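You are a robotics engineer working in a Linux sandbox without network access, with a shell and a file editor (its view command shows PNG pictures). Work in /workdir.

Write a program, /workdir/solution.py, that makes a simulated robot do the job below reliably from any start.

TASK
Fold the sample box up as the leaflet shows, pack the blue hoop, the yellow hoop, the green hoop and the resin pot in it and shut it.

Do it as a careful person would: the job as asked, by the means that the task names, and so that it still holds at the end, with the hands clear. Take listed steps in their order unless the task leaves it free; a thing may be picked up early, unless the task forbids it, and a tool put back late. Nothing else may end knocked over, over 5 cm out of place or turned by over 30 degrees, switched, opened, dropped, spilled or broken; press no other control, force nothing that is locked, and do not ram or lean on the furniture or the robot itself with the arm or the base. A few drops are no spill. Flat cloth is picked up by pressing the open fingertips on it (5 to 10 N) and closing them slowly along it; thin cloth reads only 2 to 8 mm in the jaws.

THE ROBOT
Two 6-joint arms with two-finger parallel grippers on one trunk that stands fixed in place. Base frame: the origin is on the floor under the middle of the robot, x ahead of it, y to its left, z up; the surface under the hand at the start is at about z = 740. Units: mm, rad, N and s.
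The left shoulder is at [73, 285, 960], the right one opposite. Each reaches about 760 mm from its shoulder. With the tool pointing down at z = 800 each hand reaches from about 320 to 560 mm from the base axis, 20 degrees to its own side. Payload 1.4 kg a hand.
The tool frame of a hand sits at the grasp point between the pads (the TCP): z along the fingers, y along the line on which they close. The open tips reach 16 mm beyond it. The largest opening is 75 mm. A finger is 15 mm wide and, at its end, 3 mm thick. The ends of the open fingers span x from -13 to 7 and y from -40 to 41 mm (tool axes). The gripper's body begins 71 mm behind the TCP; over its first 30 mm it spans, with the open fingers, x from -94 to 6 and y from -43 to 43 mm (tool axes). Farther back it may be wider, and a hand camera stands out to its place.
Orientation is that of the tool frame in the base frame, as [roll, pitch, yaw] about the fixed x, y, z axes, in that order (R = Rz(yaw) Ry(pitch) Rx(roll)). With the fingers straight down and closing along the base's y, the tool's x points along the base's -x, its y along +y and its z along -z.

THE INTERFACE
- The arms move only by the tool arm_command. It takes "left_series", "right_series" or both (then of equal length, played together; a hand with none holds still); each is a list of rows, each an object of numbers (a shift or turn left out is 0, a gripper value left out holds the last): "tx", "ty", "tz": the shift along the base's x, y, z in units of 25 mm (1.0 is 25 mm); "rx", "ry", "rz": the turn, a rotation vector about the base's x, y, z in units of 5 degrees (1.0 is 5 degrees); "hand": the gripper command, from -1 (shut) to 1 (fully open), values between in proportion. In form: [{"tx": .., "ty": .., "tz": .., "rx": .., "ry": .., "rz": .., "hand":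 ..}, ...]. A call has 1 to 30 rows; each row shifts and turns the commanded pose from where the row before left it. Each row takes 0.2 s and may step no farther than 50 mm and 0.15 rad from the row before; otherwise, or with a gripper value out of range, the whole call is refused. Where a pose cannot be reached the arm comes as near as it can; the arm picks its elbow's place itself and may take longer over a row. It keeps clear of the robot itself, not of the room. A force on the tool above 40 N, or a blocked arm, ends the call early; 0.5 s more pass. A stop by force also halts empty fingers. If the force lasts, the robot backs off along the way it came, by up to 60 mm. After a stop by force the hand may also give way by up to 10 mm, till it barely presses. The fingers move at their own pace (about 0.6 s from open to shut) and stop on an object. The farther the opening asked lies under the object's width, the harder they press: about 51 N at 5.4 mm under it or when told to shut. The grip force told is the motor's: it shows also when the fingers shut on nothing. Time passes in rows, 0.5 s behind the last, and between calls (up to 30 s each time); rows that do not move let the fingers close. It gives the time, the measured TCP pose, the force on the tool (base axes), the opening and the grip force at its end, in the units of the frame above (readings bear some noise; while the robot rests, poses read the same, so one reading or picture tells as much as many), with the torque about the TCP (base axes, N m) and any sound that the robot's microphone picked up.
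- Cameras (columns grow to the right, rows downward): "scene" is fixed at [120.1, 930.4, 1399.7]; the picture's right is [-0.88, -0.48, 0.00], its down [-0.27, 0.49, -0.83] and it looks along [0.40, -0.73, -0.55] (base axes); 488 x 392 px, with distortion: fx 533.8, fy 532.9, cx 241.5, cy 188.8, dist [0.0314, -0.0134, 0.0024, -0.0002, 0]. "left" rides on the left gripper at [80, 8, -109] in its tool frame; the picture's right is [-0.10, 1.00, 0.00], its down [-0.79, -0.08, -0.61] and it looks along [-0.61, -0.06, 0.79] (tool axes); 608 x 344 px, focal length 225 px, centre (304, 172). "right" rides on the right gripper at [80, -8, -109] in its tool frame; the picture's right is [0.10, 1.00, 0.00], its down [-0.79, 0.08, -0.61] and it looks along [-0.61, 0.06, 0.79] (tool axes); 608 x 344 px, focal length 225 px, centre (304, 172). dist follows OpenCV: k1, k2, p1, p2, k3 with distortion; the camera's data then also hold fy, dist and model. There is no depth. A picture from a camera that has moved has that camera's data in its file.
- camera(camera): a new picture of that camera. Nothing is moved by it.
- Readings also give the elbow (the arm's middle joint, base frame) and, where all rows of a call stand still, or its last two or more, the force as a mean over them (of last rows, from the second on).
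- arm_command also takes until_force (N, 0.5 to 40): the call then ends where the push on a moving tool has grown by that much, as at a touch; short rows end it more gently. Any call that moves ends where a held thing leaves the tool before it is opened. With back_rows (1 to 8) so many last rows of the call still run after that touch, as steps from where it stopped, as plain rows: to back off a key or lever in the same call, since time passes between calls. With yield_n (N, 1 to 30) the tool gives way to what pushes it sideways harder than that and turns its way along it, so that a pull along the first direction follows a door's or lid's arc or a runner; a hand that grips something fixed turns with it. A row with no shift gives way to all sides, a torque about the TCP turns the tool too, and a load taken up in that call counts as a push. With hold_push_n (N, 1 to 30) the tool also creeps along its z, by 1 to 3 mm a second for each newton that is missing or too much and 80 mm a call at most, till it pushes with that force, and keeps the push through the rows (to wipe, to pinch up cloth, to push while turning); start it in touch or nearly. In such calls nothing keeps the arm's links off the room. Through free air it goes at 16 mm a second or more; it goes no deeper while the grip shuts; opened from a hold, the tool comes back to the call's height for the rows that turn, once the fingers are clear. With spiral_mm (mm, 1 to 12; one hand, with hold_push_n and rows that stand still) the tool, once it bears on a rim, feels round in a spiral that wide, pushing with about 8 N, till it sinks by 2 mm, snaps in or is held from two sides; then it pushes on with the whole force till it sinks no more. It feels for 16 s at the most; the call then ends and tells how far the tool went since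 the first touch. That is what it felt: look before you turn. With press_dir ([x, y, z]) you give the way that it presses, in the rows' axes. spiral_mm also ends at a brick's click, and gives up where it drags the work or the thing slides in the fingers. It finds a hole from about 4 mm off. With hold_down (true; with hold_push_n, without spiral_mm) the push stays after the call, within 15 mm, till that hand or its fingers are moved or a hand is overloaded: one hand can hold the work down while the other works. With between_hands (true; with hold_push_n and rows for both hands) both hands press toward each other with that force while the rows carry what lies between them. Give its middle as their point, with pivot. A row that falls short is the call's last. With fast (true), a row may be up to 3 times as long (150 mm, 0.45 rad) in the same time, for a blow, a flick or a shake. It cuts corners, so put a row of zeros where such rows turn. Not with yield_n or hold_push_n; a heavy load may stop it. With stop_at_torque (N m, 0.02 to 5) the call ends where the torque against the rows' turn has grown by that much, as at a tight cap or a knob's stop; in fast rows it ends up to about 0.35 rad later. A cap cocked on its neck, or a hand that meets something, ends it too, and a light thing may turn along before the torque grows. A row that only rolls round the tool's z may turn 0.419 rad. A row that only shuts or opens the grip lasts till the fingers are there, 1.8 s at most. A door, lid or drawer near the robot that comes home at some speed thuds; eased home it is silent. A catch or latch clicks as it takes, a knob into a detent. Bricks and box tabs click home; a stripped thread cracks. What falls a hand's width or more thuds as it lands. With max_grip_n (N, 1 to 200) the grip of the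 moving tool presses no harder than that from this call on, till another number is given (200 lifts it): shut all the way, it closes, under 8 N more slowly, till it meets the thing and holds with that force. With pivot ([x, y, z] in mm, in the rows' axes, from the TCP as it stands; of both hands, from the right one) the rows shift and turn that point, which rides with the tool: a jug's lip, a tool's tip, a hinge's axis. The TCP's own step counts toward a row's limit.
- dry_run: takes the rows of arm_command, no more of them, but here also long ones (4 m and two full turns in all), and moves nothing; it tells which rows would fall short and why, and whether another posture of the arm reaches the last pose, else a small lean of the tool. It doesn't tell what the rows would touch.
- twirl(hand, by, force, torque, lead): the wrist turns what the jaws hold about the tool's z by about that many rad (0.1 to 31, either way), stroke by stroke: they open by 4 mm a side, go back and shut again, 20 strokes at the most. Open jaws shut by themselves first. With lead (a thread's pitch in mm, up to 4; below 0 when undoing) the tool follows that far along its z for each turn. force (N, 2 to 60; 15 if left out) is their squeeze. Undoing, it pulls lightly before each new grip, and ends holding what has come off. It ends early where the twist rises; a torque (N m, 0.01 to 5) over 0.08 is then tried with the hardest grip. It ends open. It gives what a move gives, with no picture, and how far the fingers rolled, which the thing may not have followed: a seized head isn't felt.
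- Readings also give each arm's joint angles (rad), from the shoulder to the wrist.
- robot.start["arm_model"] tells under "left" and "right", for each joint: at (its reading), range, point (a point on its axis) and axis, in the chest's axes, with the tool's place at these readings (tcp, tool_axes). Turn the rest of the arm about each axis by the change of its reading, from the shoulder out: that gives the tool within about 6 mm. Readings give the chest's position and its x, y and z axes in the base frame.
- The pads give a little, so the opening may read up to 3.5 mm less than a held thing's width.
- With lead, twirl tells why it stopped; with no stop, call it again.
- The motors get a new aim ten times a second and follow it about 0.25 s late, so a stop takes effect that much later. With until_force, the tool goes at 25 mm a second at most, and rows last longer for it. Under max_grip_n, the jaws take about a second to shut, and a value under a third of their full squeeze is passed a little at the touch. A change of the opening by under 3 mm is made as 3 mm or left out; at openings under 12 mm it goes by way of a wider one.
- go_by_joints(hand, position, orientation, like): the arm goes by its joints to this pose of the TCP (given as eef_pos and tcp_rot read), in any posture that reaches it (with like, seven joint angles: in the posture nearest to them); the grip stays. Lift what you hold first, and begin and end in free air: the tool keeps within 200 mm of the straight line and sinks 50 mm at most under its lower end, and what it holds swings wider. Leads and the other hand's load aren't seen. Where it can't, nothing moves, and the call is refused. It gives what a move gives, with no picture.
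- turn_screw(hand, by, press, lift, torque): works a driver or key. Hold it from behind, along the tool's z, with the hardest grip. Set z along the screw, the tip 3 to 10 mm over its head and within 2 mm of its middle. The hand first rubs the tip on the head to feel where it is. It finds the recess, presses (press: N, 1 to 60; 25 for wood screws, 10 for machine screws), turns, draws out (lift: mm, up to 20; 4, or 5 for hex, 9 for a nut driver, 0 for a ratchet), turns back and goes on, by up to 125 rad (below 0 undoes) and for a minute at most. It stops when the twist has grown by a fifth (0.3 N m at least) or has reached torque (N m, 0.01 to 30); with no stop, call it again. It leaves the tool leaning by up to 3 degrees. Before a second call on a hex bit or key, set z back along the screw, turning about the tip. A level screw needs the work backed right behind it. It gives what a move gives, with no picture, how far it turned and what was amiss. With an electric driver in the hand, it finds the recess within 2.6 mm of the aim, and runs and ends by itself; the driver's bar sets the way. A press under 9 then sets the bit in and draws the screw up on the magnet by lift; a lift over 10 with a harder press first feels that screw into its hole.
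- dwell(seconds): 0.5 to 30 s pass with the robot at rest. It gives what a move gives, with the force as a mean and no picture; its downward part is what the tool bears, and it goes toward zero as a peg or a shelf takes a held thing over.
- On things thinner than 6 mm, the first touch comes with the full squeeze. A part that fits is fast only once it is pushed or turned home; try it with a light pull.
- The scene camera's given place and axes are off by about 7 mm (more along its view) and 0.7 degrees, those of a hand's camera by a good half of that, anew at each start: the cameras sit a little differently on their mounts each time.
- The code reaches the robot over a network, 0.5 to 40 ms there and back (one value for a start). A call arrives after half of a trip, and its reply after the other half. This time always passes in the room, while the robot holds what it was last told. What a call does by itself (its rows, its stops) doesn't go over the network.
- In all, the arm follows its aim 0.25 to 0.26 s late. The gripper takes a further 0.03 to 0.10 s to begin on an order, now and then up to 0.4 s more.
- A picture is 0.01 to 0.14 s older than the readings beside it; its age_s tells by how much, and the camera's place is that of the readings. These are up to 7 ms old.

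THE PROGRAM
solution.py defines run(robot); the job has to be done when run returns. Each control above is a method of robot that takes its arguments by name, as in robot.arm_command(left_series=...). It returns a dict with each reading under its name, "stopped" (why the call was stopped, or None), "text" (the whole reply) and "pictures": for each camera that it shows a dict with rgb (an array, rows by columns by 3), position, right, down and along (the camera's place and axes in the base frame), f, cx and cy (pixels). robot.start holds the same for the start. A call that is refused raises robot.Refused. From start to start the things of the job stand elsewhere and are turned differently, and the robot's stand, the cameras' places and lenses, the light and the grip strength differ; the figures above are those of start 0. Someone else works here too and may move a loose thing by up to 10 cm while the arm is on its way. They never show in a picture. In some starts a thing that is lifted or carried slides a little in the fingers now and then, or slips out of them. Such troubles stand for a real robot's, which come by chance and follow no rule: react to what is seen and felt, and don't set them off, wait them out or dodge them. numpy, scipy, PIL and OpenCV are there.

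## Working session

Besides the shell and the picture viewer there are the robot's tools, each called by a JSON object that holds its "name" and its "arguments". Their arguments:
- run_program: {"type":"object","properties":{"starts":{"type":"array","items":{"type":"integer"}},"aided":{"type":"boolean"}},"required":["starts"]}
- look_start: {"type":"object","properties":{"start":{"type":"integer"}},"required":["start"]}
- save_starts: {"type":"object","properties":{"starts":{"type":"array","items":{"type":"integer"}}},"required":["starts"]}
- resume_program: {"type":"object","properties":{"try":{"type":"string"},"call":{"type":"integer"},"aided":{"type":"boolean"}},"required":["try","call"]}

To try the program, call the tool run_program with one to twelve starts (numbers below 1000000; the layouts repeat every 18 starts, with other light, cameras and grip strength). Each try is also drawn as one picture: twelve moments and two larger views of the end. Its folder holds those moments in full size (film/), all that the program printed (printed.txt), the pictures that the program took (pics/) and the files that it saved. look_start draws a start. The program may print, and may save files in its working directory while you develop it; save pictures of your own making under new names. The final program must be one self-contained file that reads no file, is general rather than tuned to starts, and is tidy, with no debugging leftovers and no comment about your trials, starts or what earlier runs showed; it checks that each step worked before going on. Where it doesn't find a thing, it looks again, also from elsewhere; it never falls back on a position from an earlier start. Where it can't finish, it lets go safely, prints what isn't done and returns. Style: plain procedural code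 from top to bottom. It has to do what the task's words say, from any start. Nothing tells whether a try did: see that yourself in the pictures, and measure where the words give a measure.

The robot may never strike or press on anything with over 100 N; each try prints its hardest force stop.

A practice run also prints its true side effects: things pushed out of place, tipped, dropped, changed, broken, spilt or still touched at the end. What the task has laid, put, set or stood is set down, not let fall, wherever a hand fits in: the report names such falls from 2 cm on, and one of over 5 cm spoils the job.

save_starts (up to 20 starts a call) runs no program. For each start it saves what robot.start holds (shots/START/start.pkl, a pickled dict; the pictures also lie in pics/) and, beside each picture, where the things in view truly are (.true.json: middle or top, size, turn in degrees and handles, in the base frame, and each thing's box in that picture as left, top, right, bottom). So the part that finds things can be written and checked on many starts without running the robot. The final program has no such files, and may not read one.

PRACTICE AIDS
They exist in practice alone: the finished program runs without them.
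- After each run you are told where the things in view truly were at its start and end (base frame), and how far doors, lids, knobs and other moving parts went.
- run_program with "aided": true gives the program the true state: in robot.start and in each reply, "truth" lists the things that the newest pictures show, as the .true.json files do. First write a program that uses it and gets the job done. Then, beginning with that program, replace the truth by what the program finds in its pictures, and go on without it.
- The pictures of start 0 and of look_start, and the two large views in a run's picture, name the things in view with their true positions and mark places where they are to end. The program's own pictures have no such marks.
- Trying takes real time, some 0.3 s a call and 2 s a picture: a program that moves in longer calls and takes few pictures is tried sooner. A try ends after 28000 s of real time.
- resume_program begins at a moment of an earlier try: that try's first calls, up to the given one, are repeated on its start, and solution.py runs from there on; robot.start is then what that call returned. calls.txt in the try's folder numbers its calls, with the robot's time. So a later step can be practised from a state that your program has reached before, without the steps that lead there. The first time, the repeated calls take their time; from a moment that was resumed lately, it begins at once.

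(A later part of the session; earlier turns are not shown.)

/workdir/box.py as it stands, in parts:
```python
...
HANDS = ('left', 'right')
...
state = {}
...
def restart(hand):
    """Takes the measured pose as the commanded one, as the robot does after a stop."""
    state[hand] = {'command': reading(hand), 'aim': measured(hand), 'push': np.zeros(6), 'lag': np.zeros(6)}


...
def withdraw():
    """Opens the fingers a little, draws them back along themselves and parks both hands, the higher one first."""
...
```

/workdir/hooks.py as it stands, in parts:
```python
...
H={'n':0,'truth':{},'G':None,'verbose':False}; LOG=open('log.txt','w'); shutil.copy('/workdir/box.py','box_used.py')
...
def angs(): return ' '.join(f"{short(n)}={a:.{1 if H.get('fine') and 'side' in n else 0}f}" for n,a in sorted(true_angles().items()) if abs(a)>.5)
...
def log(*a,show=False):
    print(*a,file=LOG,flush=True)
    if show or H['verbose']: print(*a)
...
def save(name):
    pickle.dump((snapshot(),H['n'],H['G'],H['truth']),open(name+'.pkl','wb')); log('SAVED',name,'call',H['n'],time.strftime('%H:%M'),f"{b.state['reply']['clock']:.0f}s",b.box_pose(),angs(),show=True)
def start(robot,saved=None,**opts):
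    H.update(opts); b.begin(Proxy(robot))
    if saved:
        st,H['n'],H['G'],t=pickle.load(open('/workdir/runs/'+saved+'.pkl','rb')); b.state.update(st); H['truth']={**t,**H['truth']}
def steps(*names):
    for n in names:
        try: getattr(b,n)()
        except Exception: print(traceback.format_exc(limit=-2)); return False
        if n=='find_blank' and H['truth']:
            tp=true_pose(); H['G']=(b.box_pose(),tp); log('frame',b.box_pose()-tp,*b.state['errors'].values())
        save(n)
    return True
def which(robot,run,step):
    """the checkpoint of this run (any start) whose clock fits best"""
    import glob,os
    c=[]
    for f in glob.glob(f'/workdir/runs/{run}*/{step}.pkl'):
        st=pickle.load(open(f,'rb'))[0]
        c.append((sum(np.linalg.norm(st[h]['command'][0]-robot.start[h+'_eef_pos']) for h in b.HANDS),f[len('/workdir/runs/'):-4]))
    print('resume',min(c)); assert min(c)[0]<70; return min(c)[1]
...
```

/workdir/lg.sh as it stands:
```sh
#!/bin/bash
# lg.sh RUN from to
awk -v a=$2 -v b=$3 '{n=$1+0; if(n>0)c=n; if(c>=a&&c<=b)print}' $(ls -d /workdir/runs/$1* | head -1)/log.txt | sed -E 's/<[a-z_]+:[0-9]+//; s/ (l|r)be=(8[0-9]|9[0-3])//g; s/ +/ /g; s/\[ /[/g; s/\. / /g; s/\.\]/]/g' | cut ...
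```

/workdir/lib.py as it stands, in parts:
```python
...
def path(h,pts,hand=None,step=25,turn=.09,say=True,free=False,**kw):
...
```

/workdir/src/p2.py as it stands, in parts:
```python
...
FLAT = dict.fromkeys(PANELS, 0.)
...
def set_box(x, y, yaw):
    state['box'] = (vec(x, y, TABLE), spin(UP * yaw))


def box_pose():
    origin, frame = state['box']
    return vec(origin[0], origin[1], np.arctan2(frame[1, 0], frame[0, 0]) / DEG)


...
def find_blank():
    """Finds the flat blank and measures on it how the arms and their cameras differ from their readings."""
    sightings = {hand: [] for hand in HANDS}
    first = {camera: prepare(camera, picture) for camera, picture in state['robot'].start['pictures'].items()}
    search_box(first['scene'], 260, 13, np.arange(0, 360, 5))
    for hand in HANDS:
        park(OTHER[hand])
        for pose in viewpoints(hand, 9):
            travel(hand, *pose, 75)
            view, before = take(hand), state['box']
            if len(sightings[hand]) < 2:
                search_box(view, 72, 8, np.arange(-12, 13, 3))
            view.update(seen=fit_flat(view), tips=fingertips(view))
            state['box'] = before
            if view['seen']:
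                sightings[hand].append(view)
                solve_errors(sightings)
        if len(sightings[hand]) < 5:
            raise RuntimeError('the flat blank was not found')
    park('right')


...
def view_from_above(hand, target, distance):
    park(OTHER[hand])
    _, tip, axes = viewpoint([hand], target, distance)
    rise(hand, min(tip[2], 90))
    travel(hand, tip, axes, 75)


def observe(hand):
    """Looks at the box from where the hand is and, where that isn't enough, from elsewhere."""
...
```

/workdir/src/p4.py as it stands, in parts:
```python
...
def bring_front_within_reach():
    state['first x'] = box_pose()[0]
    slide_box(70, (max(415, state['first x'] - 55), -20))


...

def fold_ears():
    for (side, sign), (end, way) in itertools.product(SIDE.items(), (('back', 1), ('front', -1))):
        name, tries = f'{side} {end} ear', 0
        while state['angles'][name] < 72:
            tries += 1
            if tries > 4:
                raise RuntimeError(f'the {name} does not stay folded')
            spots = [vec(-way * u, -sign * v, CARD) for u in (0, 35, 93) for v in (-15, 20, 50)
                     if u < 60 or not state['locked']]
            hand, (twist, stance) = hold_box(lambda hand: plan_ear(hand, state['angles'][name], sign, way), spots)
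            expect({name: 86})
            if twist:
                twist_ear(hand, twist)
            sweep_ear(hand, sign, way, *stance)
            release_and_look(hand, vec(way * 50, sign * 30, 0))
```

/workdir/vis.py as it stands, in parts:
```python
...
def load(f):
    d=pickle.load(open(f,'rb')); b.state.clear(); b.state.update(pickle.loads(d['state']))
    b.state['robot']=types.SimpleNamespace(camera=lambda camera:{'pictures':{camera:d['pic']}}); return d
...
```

```bash
cd /workdir && cat > lgs.sh <<'E'
#!/bin/bash
# like lg.sh, for the locked tray
./lg.sh $1 $2 $3 300 | sed -E 's/fw=(89|90) iw=[0-9]+ //; s/ (l|r)fe=(89|9[01])//g; s/ wt=[0-9]+ tab\([^)]*\)//; s/ (l|r)s=(8[89]|9[012])//g' | cut -c1-${4:-190}
E
chmod +x lgs.sh; ./lgs.sh 092_start0 656 700
```

```text
656 1160s travel:328 L 6 [284 8.7 90 ] e [5.3 2 -1.3] F [1 -1 0] o29.6 g0 | lw=96 lf=56 rw=93 
657 1165s travel:328 R 23 [-25 8 90] e [1.1 0.3 -0.5] F [1 -1 -0] o0.0 g39 | lw=96 lf=56 rw=93 
658 1166s touch:352 R 6 [-25 8 13] e [0.5 1 -0.4] F [-0 -0 0] o0.0 g39 | lw=96 lf=56 rw=93 
659 1168s touch:353 R 5 [-25 8 -1] e [3.4 -2.8 3.4] F [-1 1 2] o0.0 g39 | lw=96 lf=56 rw=93 
660 1170s press:1118 R 4 [-25 8 2.4] e [1.4 -1.1 -2.8] F [-4 3 18] o0.0 g40 | lw=96 lf=56 rw=93 
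661 LOOK l observe:868 True 138 1.00 [348.2 -25 85.4] err [-4.3 3.7 -0.4]
662 1172s lift_lid:1588 L 7 [255.7 -0 16.1] e [-1.2 0.2 2.4] F [0 -0 1] o29.6 g0 r [-4 3 20] | lw=96 lf=56 rw=93 
663 1174s grip:207 L 1 [255.7 -0 16.1] e [-0.6 -1.9 1.2] F [-0 2 -0] o2.6 g19 r [-3 3 19] | lw=96 lf=55 rw=93 
664 1179s lift_lid:1590 L 24 [235.3 -0 86.5] e [0.5 -1.9 -0.7] F [1 1 1] o2.4 g19 r [-3 1 18] | lw=96 l=2 lf=58 rw=93 
665 1181s lift_lid:1592 L 4 [244.7 8.7 134.8] e [0.3 -4 0.2] F [-1 0 -1] o29.6 g0 r [-3 2 17] | bw=14 lw=96 lf=56 rw=93 
666 1182s travel:328 L 4 [283.4 -0 130 ] e [3.5 -2.9 -2.2] F [0 2 -0] o0.0 g39 r [-3 2 18] | bw=14 lw=96 lf=56 rw=93 
667 1184s get_behind_lid:1570 L 5 [263.4 0 17.4] e [-2.5 3.5 1.7] F [-0 -0 1] o0.0 g39 r [-2 3 18] | bw=14 lw=96 lf=56 rw=93 
668 1190s lift_lid:1594 L 30 [49.4 -0 145 ] e [2.6 -0.9 -2.5] F [-0 -2 0] o0.0 g39 r [-4 1 18] | bw=90 lw=96 l=10 lf=56 rw=93 
669 1194s lift_lid:1594 L 18 [238.1 0 105.3] e [-0.1 0.5 -0.9] F [-1 1 0] o0.0 g40 r [-3 1 17] | bw=37 lw=96 lf=56 rw=93 
670 1197s let_go:360 R 10 [-27.3 3 90 ] e [4 -4.5 1.1] F [-0 0 -2] o0.0 g39 | bw=37 lw=96 lf=56 rw=93 
671 1198s travel:328 L 5 [349.9 76.7 190 ] e [-1.9 -3.1 -1.4] F [0 -2 1] o0.0 g40 | bw=37 lw=96 lf=56 rw=93 
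672 1201s travel:328 R 11 [-53.3 -7.1 235.6] e [-0.6 -3.2 -1.8] F [-1 2 -1] o75.0 g0 | bw=37 lw=96 lf=56 rw=93 
673 LOOK r observe:868 True 163 0.97 [347.1 -28 86.1] err [-5.5 -0.4 0.3] bw=37/37 l=8/0
CHOOSE plan_shutting:1558 0 right (1, 0, 0)
CHOOSE plan_shutting:1560 0 left (1, 0, 0)
674 1204s travel:328 R 11 [-56 0 90] e [-1.8 4.7 -0.2] F [-0 -1 1] o0.0 g39 | bw=37 lw=96 lf=56 rw=93 
675 1206s travel:328 L 5 [238.1 -0 145.3] e [4.6 -0.4 -1.2] F [-0 2 0] o0.0 g40 | bw=37 lw=96 lf=56 rw=93 
676 1207s get_behind_lid:1570 L 2 [218.1 -0 105.3] e [-1.3 4.1 1.2] F [-0 -0 1] o0.0 g40 | bw=37 lw=96 lf=56 rw=93 
677 1208s travel:328 R 1 [-56 0 90] e [-0.1 -0.9 -0.4] F [-0 -1 1] o0.0 g39 | bw=37 lw=96 lf=56 rw=93 
678 1209s touch:352 R 3 [-56 0 57] e [-0.2 1.1 0.8] F [0 0 0] o0.0 g39 | bw=37 lw=96 lf=56 rw=93 
679 1210s touch:353 R 5 [-56 0 43] e [1.7 -0.2 1.8] F [-0 -0 2] o0.0 g39 | bw=37 lw=96 lf=56 rw=93 
680 1212s press:1118 R 4 [-56 0 43] e [2 -0.1 -1.6] F [-1 1 17] o0.0 g39 | bw=37 lw=96 lf=56 rw=93 
681 1217s close_lid:1627 L 26 [6.4 -0 95.8] e [-2.4 -2.3 2.5] F [2 2 1] o0.0 g39 r [0 0 15] | bw=90 lw=96 l=54 lf=56 rw=93 
682 1221s tuck_flap:1601 R 16 [-96.9 -0 125.5] e [1.8 -0.9 0.8] F [1 0 -1] o29.2 g0 | bw=90 lw=96 l=54 lf=56 rw=93 
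683 1222s tuck_flap:1604 L 2 [3.5 -0 86.4] e [-2.9 -2.5 3.2] F [2 1 3] o0.0 g40 | bw=90 lw=96 l=60 lf=56 rw=93 
684 1223s tuck_flap:1605 R 4 [-56.9 0 125.5] e [1.3 -1.8 -0.6] F [-1 1 0] o29.2 g0 | bw=90 lw=96 l=60 lf=56 rw=93 
685 1225s tuck_flap:1606 R 5 [-56.3 0 99.4] e [-0.4 -0.5 0.8] F [-0 -1 1] o29.2 g0 | bw=90 lw=96 l=63 lf=65 rw=93 
686 1227s tuck_flap:1608 L 7 [84.2 -0 42 ] e [0.8 -1.6 0.3] F [0 -0 0] o0.0 g39 r [1 0 2] | bw=90 lw=96 l=64 lf=66 rw=93 
687 1228s tuck_flap:1609 L 4 [70.2 0 42 ] e [0.8 -5.4 0.1] F [2 2 1] o0.0 g40 r [0 -0 2] | bw=90 lw=96 l=64 lf=66 rw=93 
688 1230s tuck_flap:1612 L 5 [70.2 0 42 ] e [0 -5.5 -0.2] F [4 -1 0] o0.0 g39 R 5 [-39.5 0 89.5] e [-1.3 1.1 -1.4] F [-4 2 3] o29.6 g1 | bw=90 lw=96 l=63 lf=106 rw=93 
689 1232s tuck_flap:1612 L 4 [70.2 0 42 ] e [-0.3 -5.5 -0.2] F [2 -1 1] o0.0 g39 R 4 [-45.4 0 61.8] e [-1.5 1.5 -0.8] F [-4 3 2] o28.8 g0 | bw=90 lw=96 l=78 lf=103 rw=93 
690 1233s tuck_flap:1613 L 4 [84.2 -0 42 ] e [-0.9 -3.6 0.2] F [-0 -1 0] o0.0 g40 R 4 [-45.4 0 61.8] e [-1.8 0.3 -0.8] F [-1 2 2] o28.8 g1 | bw=86 lw=96 l=82 lf=93 rw=93 
691 1235s tuck_flap:1614 L 6 [0.2 0 86.6] e [-0.6 -2.7 0.1] F [1 2 0] o0.0 g39 | bw=86 lw=96 l=82 lf=93 rw=93 
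692 1236s tuck_flap:1615 L 4 [-4 -0 67.1] e [0.3 -3.1 -0.1] F [2 2 1] o0.0 g39 | bw=86 lw=96 l=82 lf=92 rw=93 
693 1238s tuck_flap:1616 R 8 [-94.9 -0 111.3] e [0.7 0.1 0.7] F [1 1 -2] o28.6 g0 | bw=86 lw=96 l=82 lf=92 rw=93 
694 1240s tuck_flap:1617 L 5 [-6 -0 50.6] e [-0.3 -3 1.7] F [2 1 4] o0.0 g40 | bw=88 lw=96 l=92 lf=88 rw=93 
695 1244s close_lid:1629 L 18 [164.5 -0 136.4] e [-0.6 -0.7 0.7] F [-0 -2 -0] o0.0 g40 | bw=87 lw=96 l=92 lf=87 rw=93 
696 1246s travel:328 L 5 [136.8 -15.8 156.9] e [-1 -2.9 0.8] F [0 2 1] o75.0 g0 | bw=87 lw=96 l=92 lf=87 rw=93 
697 LOOK l close_lid:1631 True 271 1.00 [351.3 -25.5 86.3] err [-2.2 1.2 0.5] bw=89/87 l=93/92 lf=59/87/90
SAVED shut_lid call 697 07:07 1246s [351.3 -25.5 86.3] bw=87 lw=96 l=92 lf=87 rw=93 wt=80
```

View /workdir/runs/092_start0/film.png

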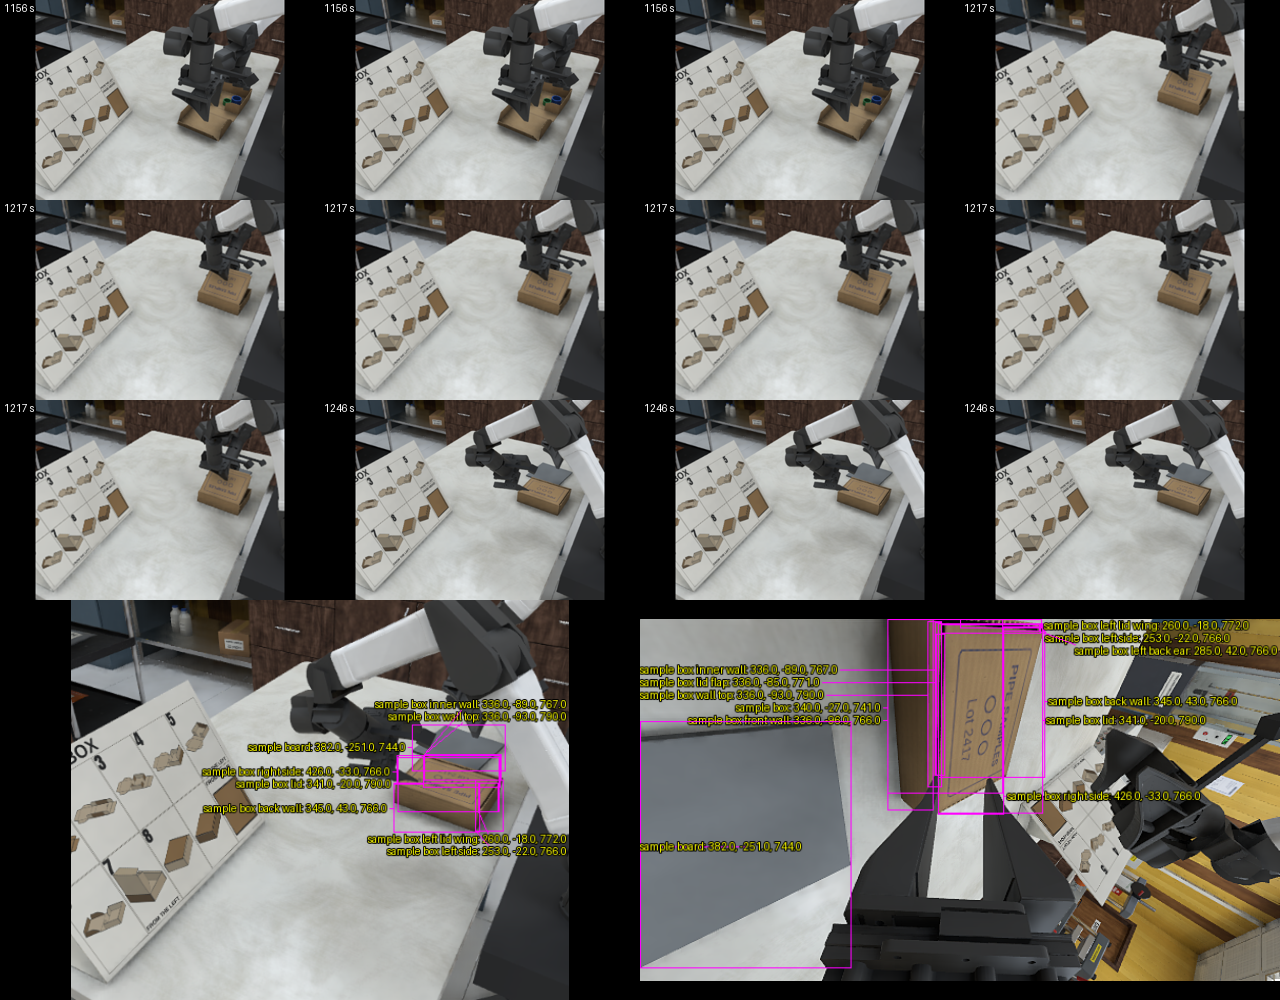

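```bash
cd /workdir; cat > solution.py <<'E'
def run(robot):
    robot.dwell(seconds=0.5)
E
grep -h "grip:207 R" runs/089_start0/log.txt runs/090_start0/log.txt | cut -c1-130; sed -n 590,618p runs/090_start0/calls.txt | cut -c1-200
```

```text
590 1061.3 s arm_command
591 1061.3 s camera
592 1062.5 s arm_command
593 1065.1 s arm_command
594 1065.8 s arm_command
595 1068.1 s arm_command
596 1070.0 s arm_command
597 1072.6 s arm_command
598 1073.5 s arm_command
599 1074.8 s arm_command
600 1074.9 s camera
601 1075.0 s camera
602 1076.6 s arm_command
603 1076.7 s camera
604 1082.6 s arm_command
605 1082.6 s camera
606 1083.7 s arm_command
607 1086.4 s arm_command
608 1087.1 s arm_command
609 1089.5 s arm_command
610 1091.0 s arm_command
611 1096.5 s arm_command
612 1097.9 s arm_command
613 1099.7 s arm_command
614 1100.6 s arm_command
615 1102.3 s arm_command
616 1103.8 s arm_command
617 1103.8 s camera
618 1103.8 s camera
```

{"name": "resume_program", "arguments": {"try": "090_start0", "call": 652, "aided": true}}

```text
start 0: the program ran to its end; ended at 1157 s after 1 calls; force stops 0; side effects: sb yellow was dropped, not set down; yellow hoop was let fall 9 cm into its place; picture: runs/093_start0/film.png
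truly, at the start (base frame, mm): sample box middle [375.0, 17.0, 741.0], turned -80.0 degrees; blue hoop middle [428.0, -212.0, 758.0], turned 169.0 degrees; sample box inside top [377.0, 17.0, 743.0], turned -80.0 degrees; yellow hoop middle [350.0, -197.0, 758.0], turned 169.0 degrees; green hoop middle [413.0, -295.0, 758.0], turned 169.0 degrees; resin pot middle [334.0, -280.0, 759.0], turned 169.0 degrees; sample box front wall middle [283.0, 1.0, 741.0], turned to -0.0 degrees (shut 90.0, open 0.0); sample box wall top middle [256.0, -3.0, 741.0], turned to -0.0 degrees (shut 90.0, open 0.0); sample box inner wall middle [230.0, -8.0, 741.0], turned to -0.0 degrees (shut 90.0, open 0.0); sample box left front ear middle [263.0, 110.0, 741.0], turned to -0.0 degrees (shut 90.0, open 0.0); sample box right front ear middle [300.0, -108.0, 741.0], turned to -0.0 degrees (shut 90.0, open 0.0); sample board middle [381.0, -246.0, 744.0], turned 169.0 degrees; sample box left side middle [357.0, 126.0, 741.0], turned to 0.0 degrees (shut 90.0, open 0.0); sample box right side middle [394.0, -92.0, 741.0], turned to 0.0 degrees (shut 90.0, open 0.0); sample box back wall middle [467.0, 33.0, 741.0], turned to -0.0 degrees (shut 90.0, open 0.0); sample box left back ear middle [448.0, 141.0, 741.0], turned to 0.0 degrees (shut 90.0, open 0.0)
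truly, at the end (base frame, mm): sample box middle [338.0, -30.0, 741.0], turned -4.0 degrees; blue hoop middle [288.0, -35.0, 753.0], turned 69.0 degrees; sample box inside top [338.0, -29.0, 743.0], turned -4.0 degrees; yellow hoop middle [373.0, -45.0, 753.0], turned -117.0 degrees; green hoop middle [317.0, -1.0, 753.0], turned -94.0 degrees; resin pot middle [387.0, 3.0, 754.0], turned 152.0 degrees; sample box wall top middle [333.0, -96.0, 790.0], turned to 80.3 degrees (shut 90.0, open 0.0); sample box left back ear middle [284.0, 43.0, 766.0], turned to 83.6 degrees (shut 90.0, open 0.0); sample box left side middle [252.0, -24.0, 766.0], turned to 88.8 degrees (shut 90.0, open 0.0); sample box right back ear middle [402.0, 31.0, 765.0], turned to 89.1 degrees (shut 90.0, open 0.0); sample box inner wall middle [333.0, -92.0, 767.0], turned to 98.7 degrees (shut 90.0, open 0.0); sample box front wall middle [333.0, -99.0, 766.0], turned to 89.5 degrees (shut 90.0, open 0.0); sample box right side middle [424.0, -37.0, 766.0], turned to 91.1 degrees (shut 90.0, open 0.0); sample box back wall middle [345.0, 63.0, 742.0], turned to 0.0 degrees (shut 90.0, open 0.0); sample box lid middle [352.0, 151.0, 742.0], turned to -0.0 degrees (shut 90.0, open 0.0); sample box left lid wing middle [273.0, 160.0, 759.0], turned to 96.5 degrees (shut 90.0, open 0.0)
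truly, parts that move: sample box front wall turns from 90 (shut) to 0 (open) degrees: -0 at the start, -0 to 89.5 on the way, 89.5 at the end; sample box wall top turns from 90 (shut) to 0 (open) degrees: -0 at the start, -0 to 80.3 on the way, 80.3 at the end; sample box inner wall turns from 90 (shut) to 0 (open) degrees: -0 at the start, -0 to 98.7 on the way, 98.7 at the end; sample box left front ear turns from 90 (shut) to 0 (open) degrees: -0 at the start, -0 to -0 on the way, -0 at the end; sample box right front ear turns from 90 (shut) to 0 (open) degrees: -0 at the start, -0 to -0 on the way, -0 at the end; sample box left side turns from 90 (shut) to 0 (open) degrees: 0 at the start, 0 to 88.8 on the way, 88.8 at the end; sample box right side turns from 90 (shut) to 0 (open) degrees: 0 at the start, 0 to 91.1 on the way, 91.1 at the end; sample box back wall turns from 90 (shut) to 0 (open) degrees: -0 at the start, -0 to -0 on the way, 0 at the end
```

```bash
cd /workdir; sed -n 25,92p src/p5.py; cat build.sh; python - <<'E'
import json,glob,numpy as np
for s in range(18):
    f=glob.glob(f'shots/{s}/pics/*scene.true.json') or glob.glob(f'shots/{s}/*scene*.true.json')
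    if not f: print(s,'-'); continue
    t=json.load(open(f[0])); t=t if isinstance(t,list) else t.get('things',t)
    d={x['name']:x for x in t}
    print(s,[(n,np.round(d[n]['centre'][:2]).astype(int).tolist(),round(d[n].get('yaw',0))+(90 if 'box' in n else 0)) for n in ('sample box','sample board') if n in d])
E
```

```text
    axes = across(end, 22 * end, 24)
    depth = min(19, (56.5 * sin(start) - overhang(axes, -UP) - 2) / -axes[2, 2])
    way = [(edge(0, start, 10) - axes[:, 2] * 15, axes, ZERO, 0), (edge(0, start, 10), axes, ZERO, 0)]
    way += [(edge(np.interp(total, (start, 68, 80), (0, 10, 19)), total), axes, U * 2, 0)
            for total in np.linspace(start, 80, 8)]
    for front, total, tilt, opening in (
            (34, 95, 24, 20), (49, 110, 24, 40), (64, 125, 22, 55), (78, 140, 20, 55), (87, 153, 20, 55),
            (89, 168, 20, 55), (90, 185, 15, 48), (90, 198, 10, 41), (90, 214, 3, 36), (90, 230, -4, 31),
            (90, 245, -10, 26)):
        axes, normal = across(end, 22 * end, tilt), ray(-U, total + 90)
        finger = inner_wall_point(front, total, 33) + V * 57 * end
        finger -= normal * (CARD / 2 + overhang(axes, normal) - abs(axes[:, 1] @ normal))
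        way.append((finger - end * axes[:, 1] * (opening / 2 + 1), axes, normal * np.interp(total, (140, 185), (1.5, 7)),
                    opening))
    for tilt, depth, opening in ((-7, 25, 19), (-3, 26, 14), (1, 27, 10)):
        tip = vec(-70.5, 57 * end, 49) + spin(-V * tilt) @ vec(opening / 2, 0, -depth)
        way.append((tip, across(end, 22 * end, tilt), -UP * (opening - 10) / 3, opening))
    return way


def plan_roll(hand):
    start = min(45, sum(state['angles'][name] for name in FRONT))
    cost, _, _, way = choose([hand], [(1, -1)], lambda end: roll_way(start, end), lambda end: 0, opening=50)
    return cost, way[::2], way


def bear_down(hand, force):
    """Lowers the hand in small steps until it bears on the box with this force or the tabs click."""
    for _ in range(16):
        missing = force - state['reply'][hand + '_wrist_force'][2]
        if missing < 1 or state['locked']:
            return
        tip, axes = aim_of(hand)
        go(hand, [(tip - UP * np.clip(missing / 5, 1, 4), axes)])


def seat_tabs(hand):
    """With the rolled wall between the fingers, holds its tabs over their slots and presses the crest down."""
    tip, axes = aim_of(hand)
    for opening, force in ((9, 24), (9, 26), (10, 28), (8, 28)):
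        grip(hand, opening)
        bear_down(hand, force)
        grip(hand, 13)
        bear_down(hand, force + 6)
        go(hand, [(tip, axes)], step=5)
        if state['locked']:
            return


def roll_front_wall():
    """Raises the front wall, rolls it over the ears and locks its tabs in the floor."""
    swept = [inner_wall_point(90, total, 52) + V * v for total in range(120, 211, 15) for v in range(-84, 85, 12)]
    for _ in range(3):
        fold('wall top', 75, 22)
        slide_box(70, (max(440, state['first x'] - 55), -20))
        hand, way = hold_box(plan_roll, [vec(u, v, CARD) for u in (20, 40) for v in (-45, -22, 0, 22, 45)], swept)
        expect(dict(zip(FRONT, (44, 40, 55))))
        go(hand, way[:1], settle=True, opening=0)
        go(hand, way[1:2], settle=True)
        for part in (way[2:10], way[10:15], way[15:21], way[21:]):
            go(hand, part, step=5, max_grip_n=15)
        seat_tabs(hand)
        grip(hand, 30 if state['locked'] else 70)
        rise(hand, 110)
        release_and_look(hand, -U * 30)
        if state['angles']['front wall'] > 80:
            return note_lock()
    raise RuntimeError('the front wall does not lock')
#!/bin/sh
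cd /workdir && cat src/p*.py > box.py && python3 -c "import box"
0 [('sample box', [375, 17], 10), ('sample board', [381, -246], 169)]
1 [('sample box', [420, 187], -6)]
2 [('sample box', [311, 146], -2), ('sample board', [272, -108], -1)]
3 [('sample box', [456, 174], 13), ('sample board', [477, -133], -64)]
4 [('sample box', [332, 39], -5), ('sample board', [398, -266], 150)]
5 [('sample box', [360, 105], -37), ('sample board', [393, -204], -128)]
6 [('sample box', [258, 192], 4)]
7 [('sample box', [411, 194], 15), ('sample board', [423, -158], -172)]
8 [('sample box', [473, 239], 0)]
9 [('sample box', [417, 118], -6)]
10 [('sample box', [343, 108], -3), ('sample board', [340, -183], 99)]
11 [('sample box', [323, 63], 14), ('sample board', [292, -243], -160)]
12 [('sample box', [316, 181], 13), ('sample board', [327, -152], 30)]
13 [('sample box', [451, 137], 7), ('sample board', [397, -114], -68)]
14 [('sample box', [459, 78], -2), ('sample board', [393, -197], -43)]
15 [('sample box', [352, 97], 7), ('sample board', [337, -176], -142)]
16 [('sample box', [495, 138], 9)]
17 [('sample box', [396, 63], 12), ('sample board', [400, -258], -38)]
```

```bash
cd /workdir && cat > src/p9.py <<'E'


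# ---------------------------------------------------------------- the job

STEPS = {find_blank: 'finding the blank', find_board: 'finding the things', raise_sides: 'raising the sides',
         bring_front_within_reach: 'bringing the front within reach', set_sides_upright: 'setting the sides upright',
         fold_ears: 'folding the ears in', roll_front_wall: 'locking the front wall',
         bring_lid_within_reach: 'bringing the lid within reach', square_back_ears: 'squaring the back ears',
         raise_wings_and_flap: "raising the lid's wings and flap", pack: 'packing', shut_lid: 'shutting the lid'}


def begin(robot):
    state.update(robot=robot, reply=robot.start, locked={}, white={}, angles=dict(FLAT), doubtful=[], things={},
                 errors={hand: np.zeros(15) for hand in HANDS})
    set_box(400, 100, 0)
    for hand in HANDS:
        restart(hand)


def attempt(step, tries=3):
    """Does a step; where it goes wrong, lets go, looks anew and tries again. Gives what is amiss, or None."""
    for number in range(tries):
        try:
            if number:
                withdraw()
            if number and step not in (find_blank, withdraw):
                view_from_above('left', U * 30, 380)
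                observe('left')
            return step()
        except (RuntimeError, state['robot'].Refused) as error:
            problem = str(error)
    return problem


def run(robot):
    begin(robot)
    left_to_do = list(STEPS.values())
    for step in STEPS:
        problem = attempt(step)
        if problem:
            print(f'Not done: {", ".join(left_to_do)}; {problem}.')
            break
        left_to_do.pop(0)
    attempt(withdraw)
E
python - <<'E'
s=open('/workdir/src/p4.py').read()
s=s.replace("    state['first x'] = box_pose()[0]\n","")
s=s.replace("def fold_ears():","def fold_ears(enough=72):").replace("while state['angles'][name] < 72:","while state['angles'][name] < enough:")
s+='''

def square_back_ears():
    fold_ears(80)
'''
open('/workdir/src/p4.py','w').write(s)
s=open('/workdir/src/p2.py').read()
s=s.replace("""            raise RuntimeError('the flat blank was not found')
""","""            raise RuntimeError('the flat blank was not found')
    state['first x'] = box_pose()[0]
""")
open('/workdir/src/p2.py','w').write(s)
s=open('/workdir/hooks.py').read()
s=s.replace('''        try: getattr(b,n)()
        except Exception: print(traceback.format_exc(limit=-2)); return False
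''','''        f=getattr(b,n)
        def g():
            try: f()
            except Exception: log('ERR',H['n'],traceback.format_exc(limit=-3)[35:].replace('/workdir/','').replace('\\n',' ').replace('  ','').replace('^','').replace('~','')[-330:],show=True); raise
        if n=='find_blank': b.find_blank=g
        try: p=b.attempt(g,H.get('tries',2))
        except Exception: return False
        if p: log('FAILED',n,p,show=True); return False
''')
s=s.replace('''def which(robot''','''def rest(first=None):
    names=[f.__name__ for f in b.STEPS]
    if steps(*names[names.index(first) if first else 0:]): b.attempt(b.withdraw); print('ALL DONE',angs())
def which(robot''')
s=s.replace("b.box_pose(),angs(),show=True)\ndef start","b.box_pose(),angs() if name in ('set_sides_upright','fold_ears','roll_front_wall','pack') else '',show=True)\ndef start")
open('/workdir/hooks.py','w').write(s)
E
./build.sh; cat > solution.py <<'E'
import sys; sys.path.insert(0,'/workdir')
from hooks import *
def run(robot):
    start(robot)
    rest()
E
```

```text
(no output)
```

{"name": "run_program", "arguments": {"starts": [1,5], "aided": true}}

```text
start 1: the program ran to its end; ended at 573 s after 279 calls; force stops 0; side effects: sample box is still touched; sample box right front ear is still touched; picture: runs/094_start1/film.png
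truly, at the start (base frame, mm): sample box middle [420.0, 187.0, 741.0], turned -96.0 degrees; blue hoop middle [488.0, -95.0, 758.0], turned -114.0 degrees; sample box inside top [422.0, 187.0, 743.0], turned -96.0 degrees; yellow hoop middle [455.0, -168.0, 758.0], turned -114.0 degrees; green hoop middle [564.0, -130.0, 758.0], turned -114.0 degrees; resin pot middle [531.0, -202.0, 759.0], turned -114.0 degrees; sample box wall top middle [300.0, 200.0, 741.0], turned to -0.0 degrees (shut 90.0, open 0.0); sample box right front ear middle [314.0, 87.0, 741.0], turned to -0.0 degrees (shut 90.0, open 0.0); sample box front wall middle [327.0, 197.0, 741.0], turned to -0.0 degrees (shut 90.0, open 0.0); sample box inner wall middle [273.0, 203.0, 741.0], turned to -0.0 degrees (shut 90.0, open 0.0); sample box right side middle [408.0, 77.0, 741.0], turned to 0.0 degrees (shut 90.0, open 0.0); sample box left front ear middle [337.0, 307.0, 741.0], turned to -0.0 degrees (shut 90.0, open 0.0); sample box left side middle [431.0, 297.0, 741.0], turned to 0.0 degrees (shut 90.0, open 0.0); sample box right back ear middle [500.0, 68.0, 741.0], turned to 0.0 degrees (shut 90.0, open 0.0); sample box back wall middle [513.0, 178.0, 741.0], turned to -0.0 degrees (shut 90.0, open 0.0); sample box left back ear middle [524.0, 288.0, 741.0], turned to 0.0 degrees (shut 90.0, open 0.0)
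truly, at the end (base frame, mm): sample box middle [426.0, 140.0, 741.0], turned -111.0 degrees; blue hoop middle [488.0, -95.0, 758.0], turned -114.0 degrees; sample box inside top [428.0, 139.0, 743.0], turned -111.0 degrees; yellow hoop middle [455.0, -168.0, 758.0], turned -114.0 degrees; green hoop middle [564.0, -130.0, 758.0], turned -114.0 degrees; resin pot middle [531.0, -202.0, 759.0], turned -114.0 degrees; sample box right front ear middle [356.0, 92.0, 770.0], turned to 127.9 degrees (shut 90.0, open 0.0); sample box left side middle [458.0, 223.0, 766.0], turned to 84.4 degrees (shut 90.0, open 0.0); sample box right side middle [393.0, 53.0, 765.0], turned to 75.8 degrees (shut 90.0, open 0.0); sample box left front ear middle [385.0, 219.0, 768.0], turned to 88.1 degrees (shut 90.0, open 0.0); sample box left back ear middle [512.0, 173.0, 768.0], turned to 85.7 degrees (shut 90.0, open 0.0); sample box front wall middle [339.0, 173.0, 742.0], turned to 0.0 degrees (shut 90.0, open 0.0); sample box back wall middle [513.0, 106.0, 741.0], turned to 0.0 degrees (shut 90.0, open 0.0); sample box wall top middle [314.0, 183.0, 742.0], turned to 0.2 degrees (shut 90.0, open 0.0); sample box right back ear middle [465.0, 54.0, 771.0], turned to 87.6 degrees (shut 90.0, open 0.0); sample box inner wall middle [288.0, 193.0, 742.0], turned to 0.0 degrees (shut 90.0, open 0.0)
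truly, parts that move: sample box wall top turns from 90 (shut) to 0 (open) degrees: -0 at the start, -0 to 0.2 on the way, 0.2 at the end; sample box right front ear turns from 90 (shut) to 0 (open) degrees: -0 at the start, -37 to 170.1 on the way, 127.9 at the end; sample box front wall turns from 90 (shut) to 0 (open) degrees: -0 at the start, -0 to 0.3 on the way, 0 at the end; sample box inner wall turns from 90 (shut) to 0 (open) degrees: -0 at the start, -0 to -0 on the way, 0 at the end; sample box right side turns from 90 (shut) to 0 (open) degrees: 0 at the start, 0 to 151.6 on the way, 75.8 at the end; sample box left front ear turns from 90 (shut) to 0 (open) degrees: -0 at the start, -58.1 to 171.1 on the way, 88.1 at the end; sample box left side turns from 90 (shut) to 0 (open) degrees: 0 at the start, 0 to 156.1 on the way, 84.4 at the end; sample box right back ear turns from 90 (shut) to 0 (open) degrees: 0 at the start, -41.8 to 167.5 on the way, 87.6 at the end
SAVED find_blank call 42 07:13 84s [432.6 182.6  -6.7] 
SAVED find_board call 46 07:13 89s [432.6 182.6  -6.7] 
49 LOOK l observe:869<fold:1003 True 204 1.00 [435.7 182.6  -6.7] err [ 3.1 -0.   0. ]
! 58 110s compass_pass:979<fold:1006 stopped in row 5 (left hand): the held thing left the tool; the commanded pose is now the 
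SAVED raise_sides call 131 07:17 223s [429.4 168.6  -5.1] 
SAVED bring_front_within_reach call 139 07:17 237s [419.6 123.4 -19.5] 
154 LOOK l observe:869<release_and_look:1145 True 251 1.00 [419.3 123.6 -19.2] err [-0.6 -3.2  0.5] ls=84/84 lfe=-36/-37 lbe=-39/-37
170 LOOK r observe:869<release_and_look:1145 True 277 0.99 [419.1 122.4 -19.5] err [-1.8 -3.3  0.2] rs=84/83 rfe=-35/-36 rbe=-37/-36
SAVED set_sides_upright call 170 07:18 309s [419.1 122.4 -19.5] lbe=-37 lfe=-37 ls=84 rbe=-36 rfe=-36 rs=83
! 249 510s press:1118<hold_box:1138 left hand out of reach, approached as far as the arm can: row 2 (row 2: the arm would meet the other arm; short by 4.0 mm and 0.0 rad) 
267 LOOK r observe:869<release_and_look:1145 True 236 1.00 [437.8 132.3 -21.6] err [-0.2 -3.3  0.1] rfe=51/55
! 277 570s sweep_ear:1256<fold_ears:1276 right hand out of reach, approached as far as the arm can: row 5 (row 5: the arm would meet the other arm; short by 4.0 mm and 0.0 rad) 
ERR 277 File "box.py", line 1256, in sweep_ear go(hand, way, step=6)  File "box.py", line 284, in go drive({hand: way}, **options)  File "box.py", line 275, in drive raise RuntimeError(f'the arm was held up ({stop or "out of reach"})') RuntimeError: the arm was held up (out of reach) 
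! 279 573s withdraw:371<attempt:1675 right hand out of reach, approached as far as the arm can: row 2 (row 2: the arm would meet the other arm; short by 11.0 mm and 0.0 rad) 
FAILED fold_ears the arm was held up (out of reach)

start 5: the program ran to its end; ended at 1306 s after 741 calls; force stops 0; side effects: none; picture: runs/094_start5/film.png
truly, at the start (base frame, mm): sample box middle [360.0, 105.0, 741.0], turned -127.0 degrees; blue hoop middle [384.0, -147.0, 758.0], turned -128.0 degrees; sample box inside top [362.0, 104.0, 743.0], turned -127.0 degrees; yellow hoop middle [335.0, -210.0, 758.0], turned -128.0 degrees; green hoop middle [450.0, -198.0, 758.0], turned -128.0 degrees; resin pot middle [401.0, -261.0, 759.0], turned -128.0 degrees; sample box right side middle [294.0, 17.0, 741.0], turned to 0.0 degrees (shut 90.0, open 0.0); sample box right front ear middle [218.0, 74.0, 741.0], turned to -0.0 degrees (shut 90.0, open 0.0); sample board middle [393.0, -204.0, 744.0], turned -128.0 degrees; sample box front wall middle [286.0, 162.0, 741.0], turned to -0.0 degrees (shut 90.0, open 0.0); sample box wall top middle [264.0, 178.0, 741.0], turned to -0.0 degrees (shut 90.0, open 0.0); sample box right back ear middle [368.0, -39.0, 741.0], turned to 0.0 degrees (shut 90.0, open 0.0); sample box inner wall middle [242.0, 194.0, 741.0], turned to 0.0 degrees (shut 90.0, open 0.0); sample box back wall middle [435.0, 49.0, 741.0], turned to -0.0 degrees (shut 90.0, open 0.0); sample box right lid wing middle [447.0, -85.0, 741.0], turned to 0.0 degrees (shut 90.0, open 0.0); sample box left side middle [427.0, 194.0, 741.0], turned to 0.0 degrees (shut 90.0, open 0.0)
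truly, at the end (base frame, mm): sample box middle [374.0, -15.0, 741.0], turned -9.0 degrees; sample board middle [392.0, -208.0, 744.0], turned -126.0 degrees; sample box wall top middle [364.0, -80.0, 790.0], turned to 79.7 degrees (shut 90.0, open 0.0); sample box front wall middle [364.0, -83.0, 766.0], turned to 89.5 degrees (shut 90.0, open 0.0); sample box left back ear middle [326.0, 60.0, 766.0], turned to 89.4 degrees (shut 90.0, open 0.0); sample box inner wall middle [365.0, -76.0, 767.0], turned to 99.3 degrees (shut 90.0, open 0.0); sample box back wall middle [385.0, 54.0, 766.0], turned to 87.5 degrees (shut 90.0, open 0.0); sample box left lid wing middle [295.0, 2.0, 769.0], turned to 93.2 degrees (shut 90.0, open 0.0); sample box lid middle [375.0, -8.0, 787.0], turned to 94.5 degrees (shut 90.0, open 0.0); sample box left side middle [289.0, -1.0, 766.0], turned to 89.6 degrees (shut 90.0, open 0.0); sample box right side middle [460.0, -29.0, 766.0], turned to 89.5 degrees (shut 90.0, open 0.0); sample box leaflet middle [683.0, 542.0, 873.0], turned -90.0 degrees
truly, parts that move: sample box right side turns from 90 (shut) to 0 (open) degrees: 0 at the start, 0 to 151.5 on the way, 89.5 at the end; sample box right front ear turns from 90 (shut) to 0 (open) degrees: -0 at the start, -35.4 to 170.1 on the way, 89.6 at the end; sample box front wall turns from 90 (shut) to 0 (open) degrees: -0 at the start, -0.1 to 90.6 on the way, 89.5 at the end; sample box wall top turns from 90 (shut) to 0 (open) degrees: -0 at the start, -0 to 79.9 on the way, 79.7 at the end; sample box right back ear turns from 90 (shut) to 0 (open) degrees: 0 at the start, -41.1 to 170.1 on the way, 89.5 at the end; sample box inner wall turns from 90 (shut) to 0 (open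) degrees: 0 at the start, -0.1 to 121.9 on the way, 99.3 at the end; sample box back wall turns from 90 (shut) to 0 (open) degrees: -0 at the start, -0.7 to 90.5 on the way, 87.5 at the end; sample box right lid wing turns from 90 (shut) to 0 (open) degrees: 0 at the start, 0 to 172 on the way, 92.6 at the end
blank call 39 07:13 81s [348.3 112.7 -35.7] 
SAVED find_board call 43 07:13 85s [348.3 112.7 -35.7] 
140 LOOK l observe:869<fold:1003 True 174 0.99 [351.1 127.6 -34.7] err [-0.9 -1.2  0. ] rs=36/29
SAVED raise_sides call 154 07:17 251s [352.3 131.7 -35.1] 
SAVED bring_front_within_reach call 162 07:18 265s [412.   82.7 -20.3] 
177 LOOK l observe:869<release_and_look:1145 True 234 1.00 [411.9  84.4 -20.4] err [-0.1 -1.7  0.3] ls=83/83 lfe=-35/-35 lbe=-43/-36
SAVED set_sides_upright call 193 07:19 339s [413.1  84.8 -20. ] lbe=-36 lfe=-35 ls=83 rbe=-35 rfe=-35 rs=82
SAVED fold_ears call 290 07:26 580s [411.2  84.3 -21.6] lbe=88 lfe=89 ls=84 rbe=87 rfe=82 rs=83
! 301 599s compass_pass:979<fold:1006 stopped in row 5 (right hand): the held thing left the tool; the commanded pose is now the
305 LOOK r observe:869<fold:1003 True 155 1.00 [410.9  85.8 -20.2] err [-3.1  1.6  0.5] wt=10/11
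! 354 692s bear_down:1339<seat_tabs:1347 stopped in row 1 (left hand): the held thing left the tool; the commanded pose is now the 
! 394 727s grip:207<seat_tabs:1348 heard: click, click 
SAVED roll_front_wall call 402 07:30 739s [436.9  68.6 -20.7] fw=90 iw=99 lbe=87 lfe=90 ls=89 rbe=83 rfe=90 rs=89 wt=80
SAVED bring_lid_within_reach call 419 07:31 775s [365.5   4.3  90.2] 
SAVED square_back_ears call 419 07:31 775s [365.5   4.3  90.2] 
509 LOOK l observe:869<fold:1003 False 103 0.51 [413.5 -12.5  78.3] err [9.2 5.5 1. ] wt=90/80 iw=90/99 rw=18/-0
511 LOOK l observe:873<fold:1003 True 172 1.00 [406.4 -16.9  77.1] err [ 2.1  1.2 -0.2] wt=90/80 iw=90/99 rw=18/-0
517 LOOK l observe:869<fold:1003 True 192 0.95 [390.1 -13.9  76.9] err [-14.3   4.1   0.6] wt=90/80 iw=90/99 rw=37/-0
! 594 1059s compass_pass:979<fold:1006 stopped in row 5 (left hand): the held thing left the tool; the commanded pose is now the 
611 LOOK l observe:869<fold:1003 True 170 1.00 [359.1 -12.6  81.8] err [-4.1  1.3 -0.5] wt=90/80 iw=90/99 lf=35/32
624 LOOK l observe:869<fold:1003 True 171 1.00 [359.7 -11.   81.9] err [-3.5  1.  -0.4] wt=90/80 iw=90/99 lf=55/53
SAVED raise_wings_and_flap call 624 07:40 1104s [359.7 -11.   81.9] 
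SAVED pack call 695 07:42 1209s [364.2 -14.   82.8] fw=90 iw=99 lbe=87 lfe=90 lw=93 ls=90 lf=53 rbe=83 rfe=90 rw=93 rs=90 wt=80
701 LOOK l observe:869<lift_lid:1590 True 141 1.00 [361.1  -6.4  81.9] err [-3.   4.5 -0.4] wt=90/80 iw=90/99
SAVED shut_lid call 737 07:45 1299s [362.5  -6.6  81.8] 
ALL DONE bw=88 fw=90 iw=99 lbe=89 lfe=90 lw=93 ls=90 l=94 lf=85 rbe=90 rfe=90 rw=93 rs=89 wt=80
```

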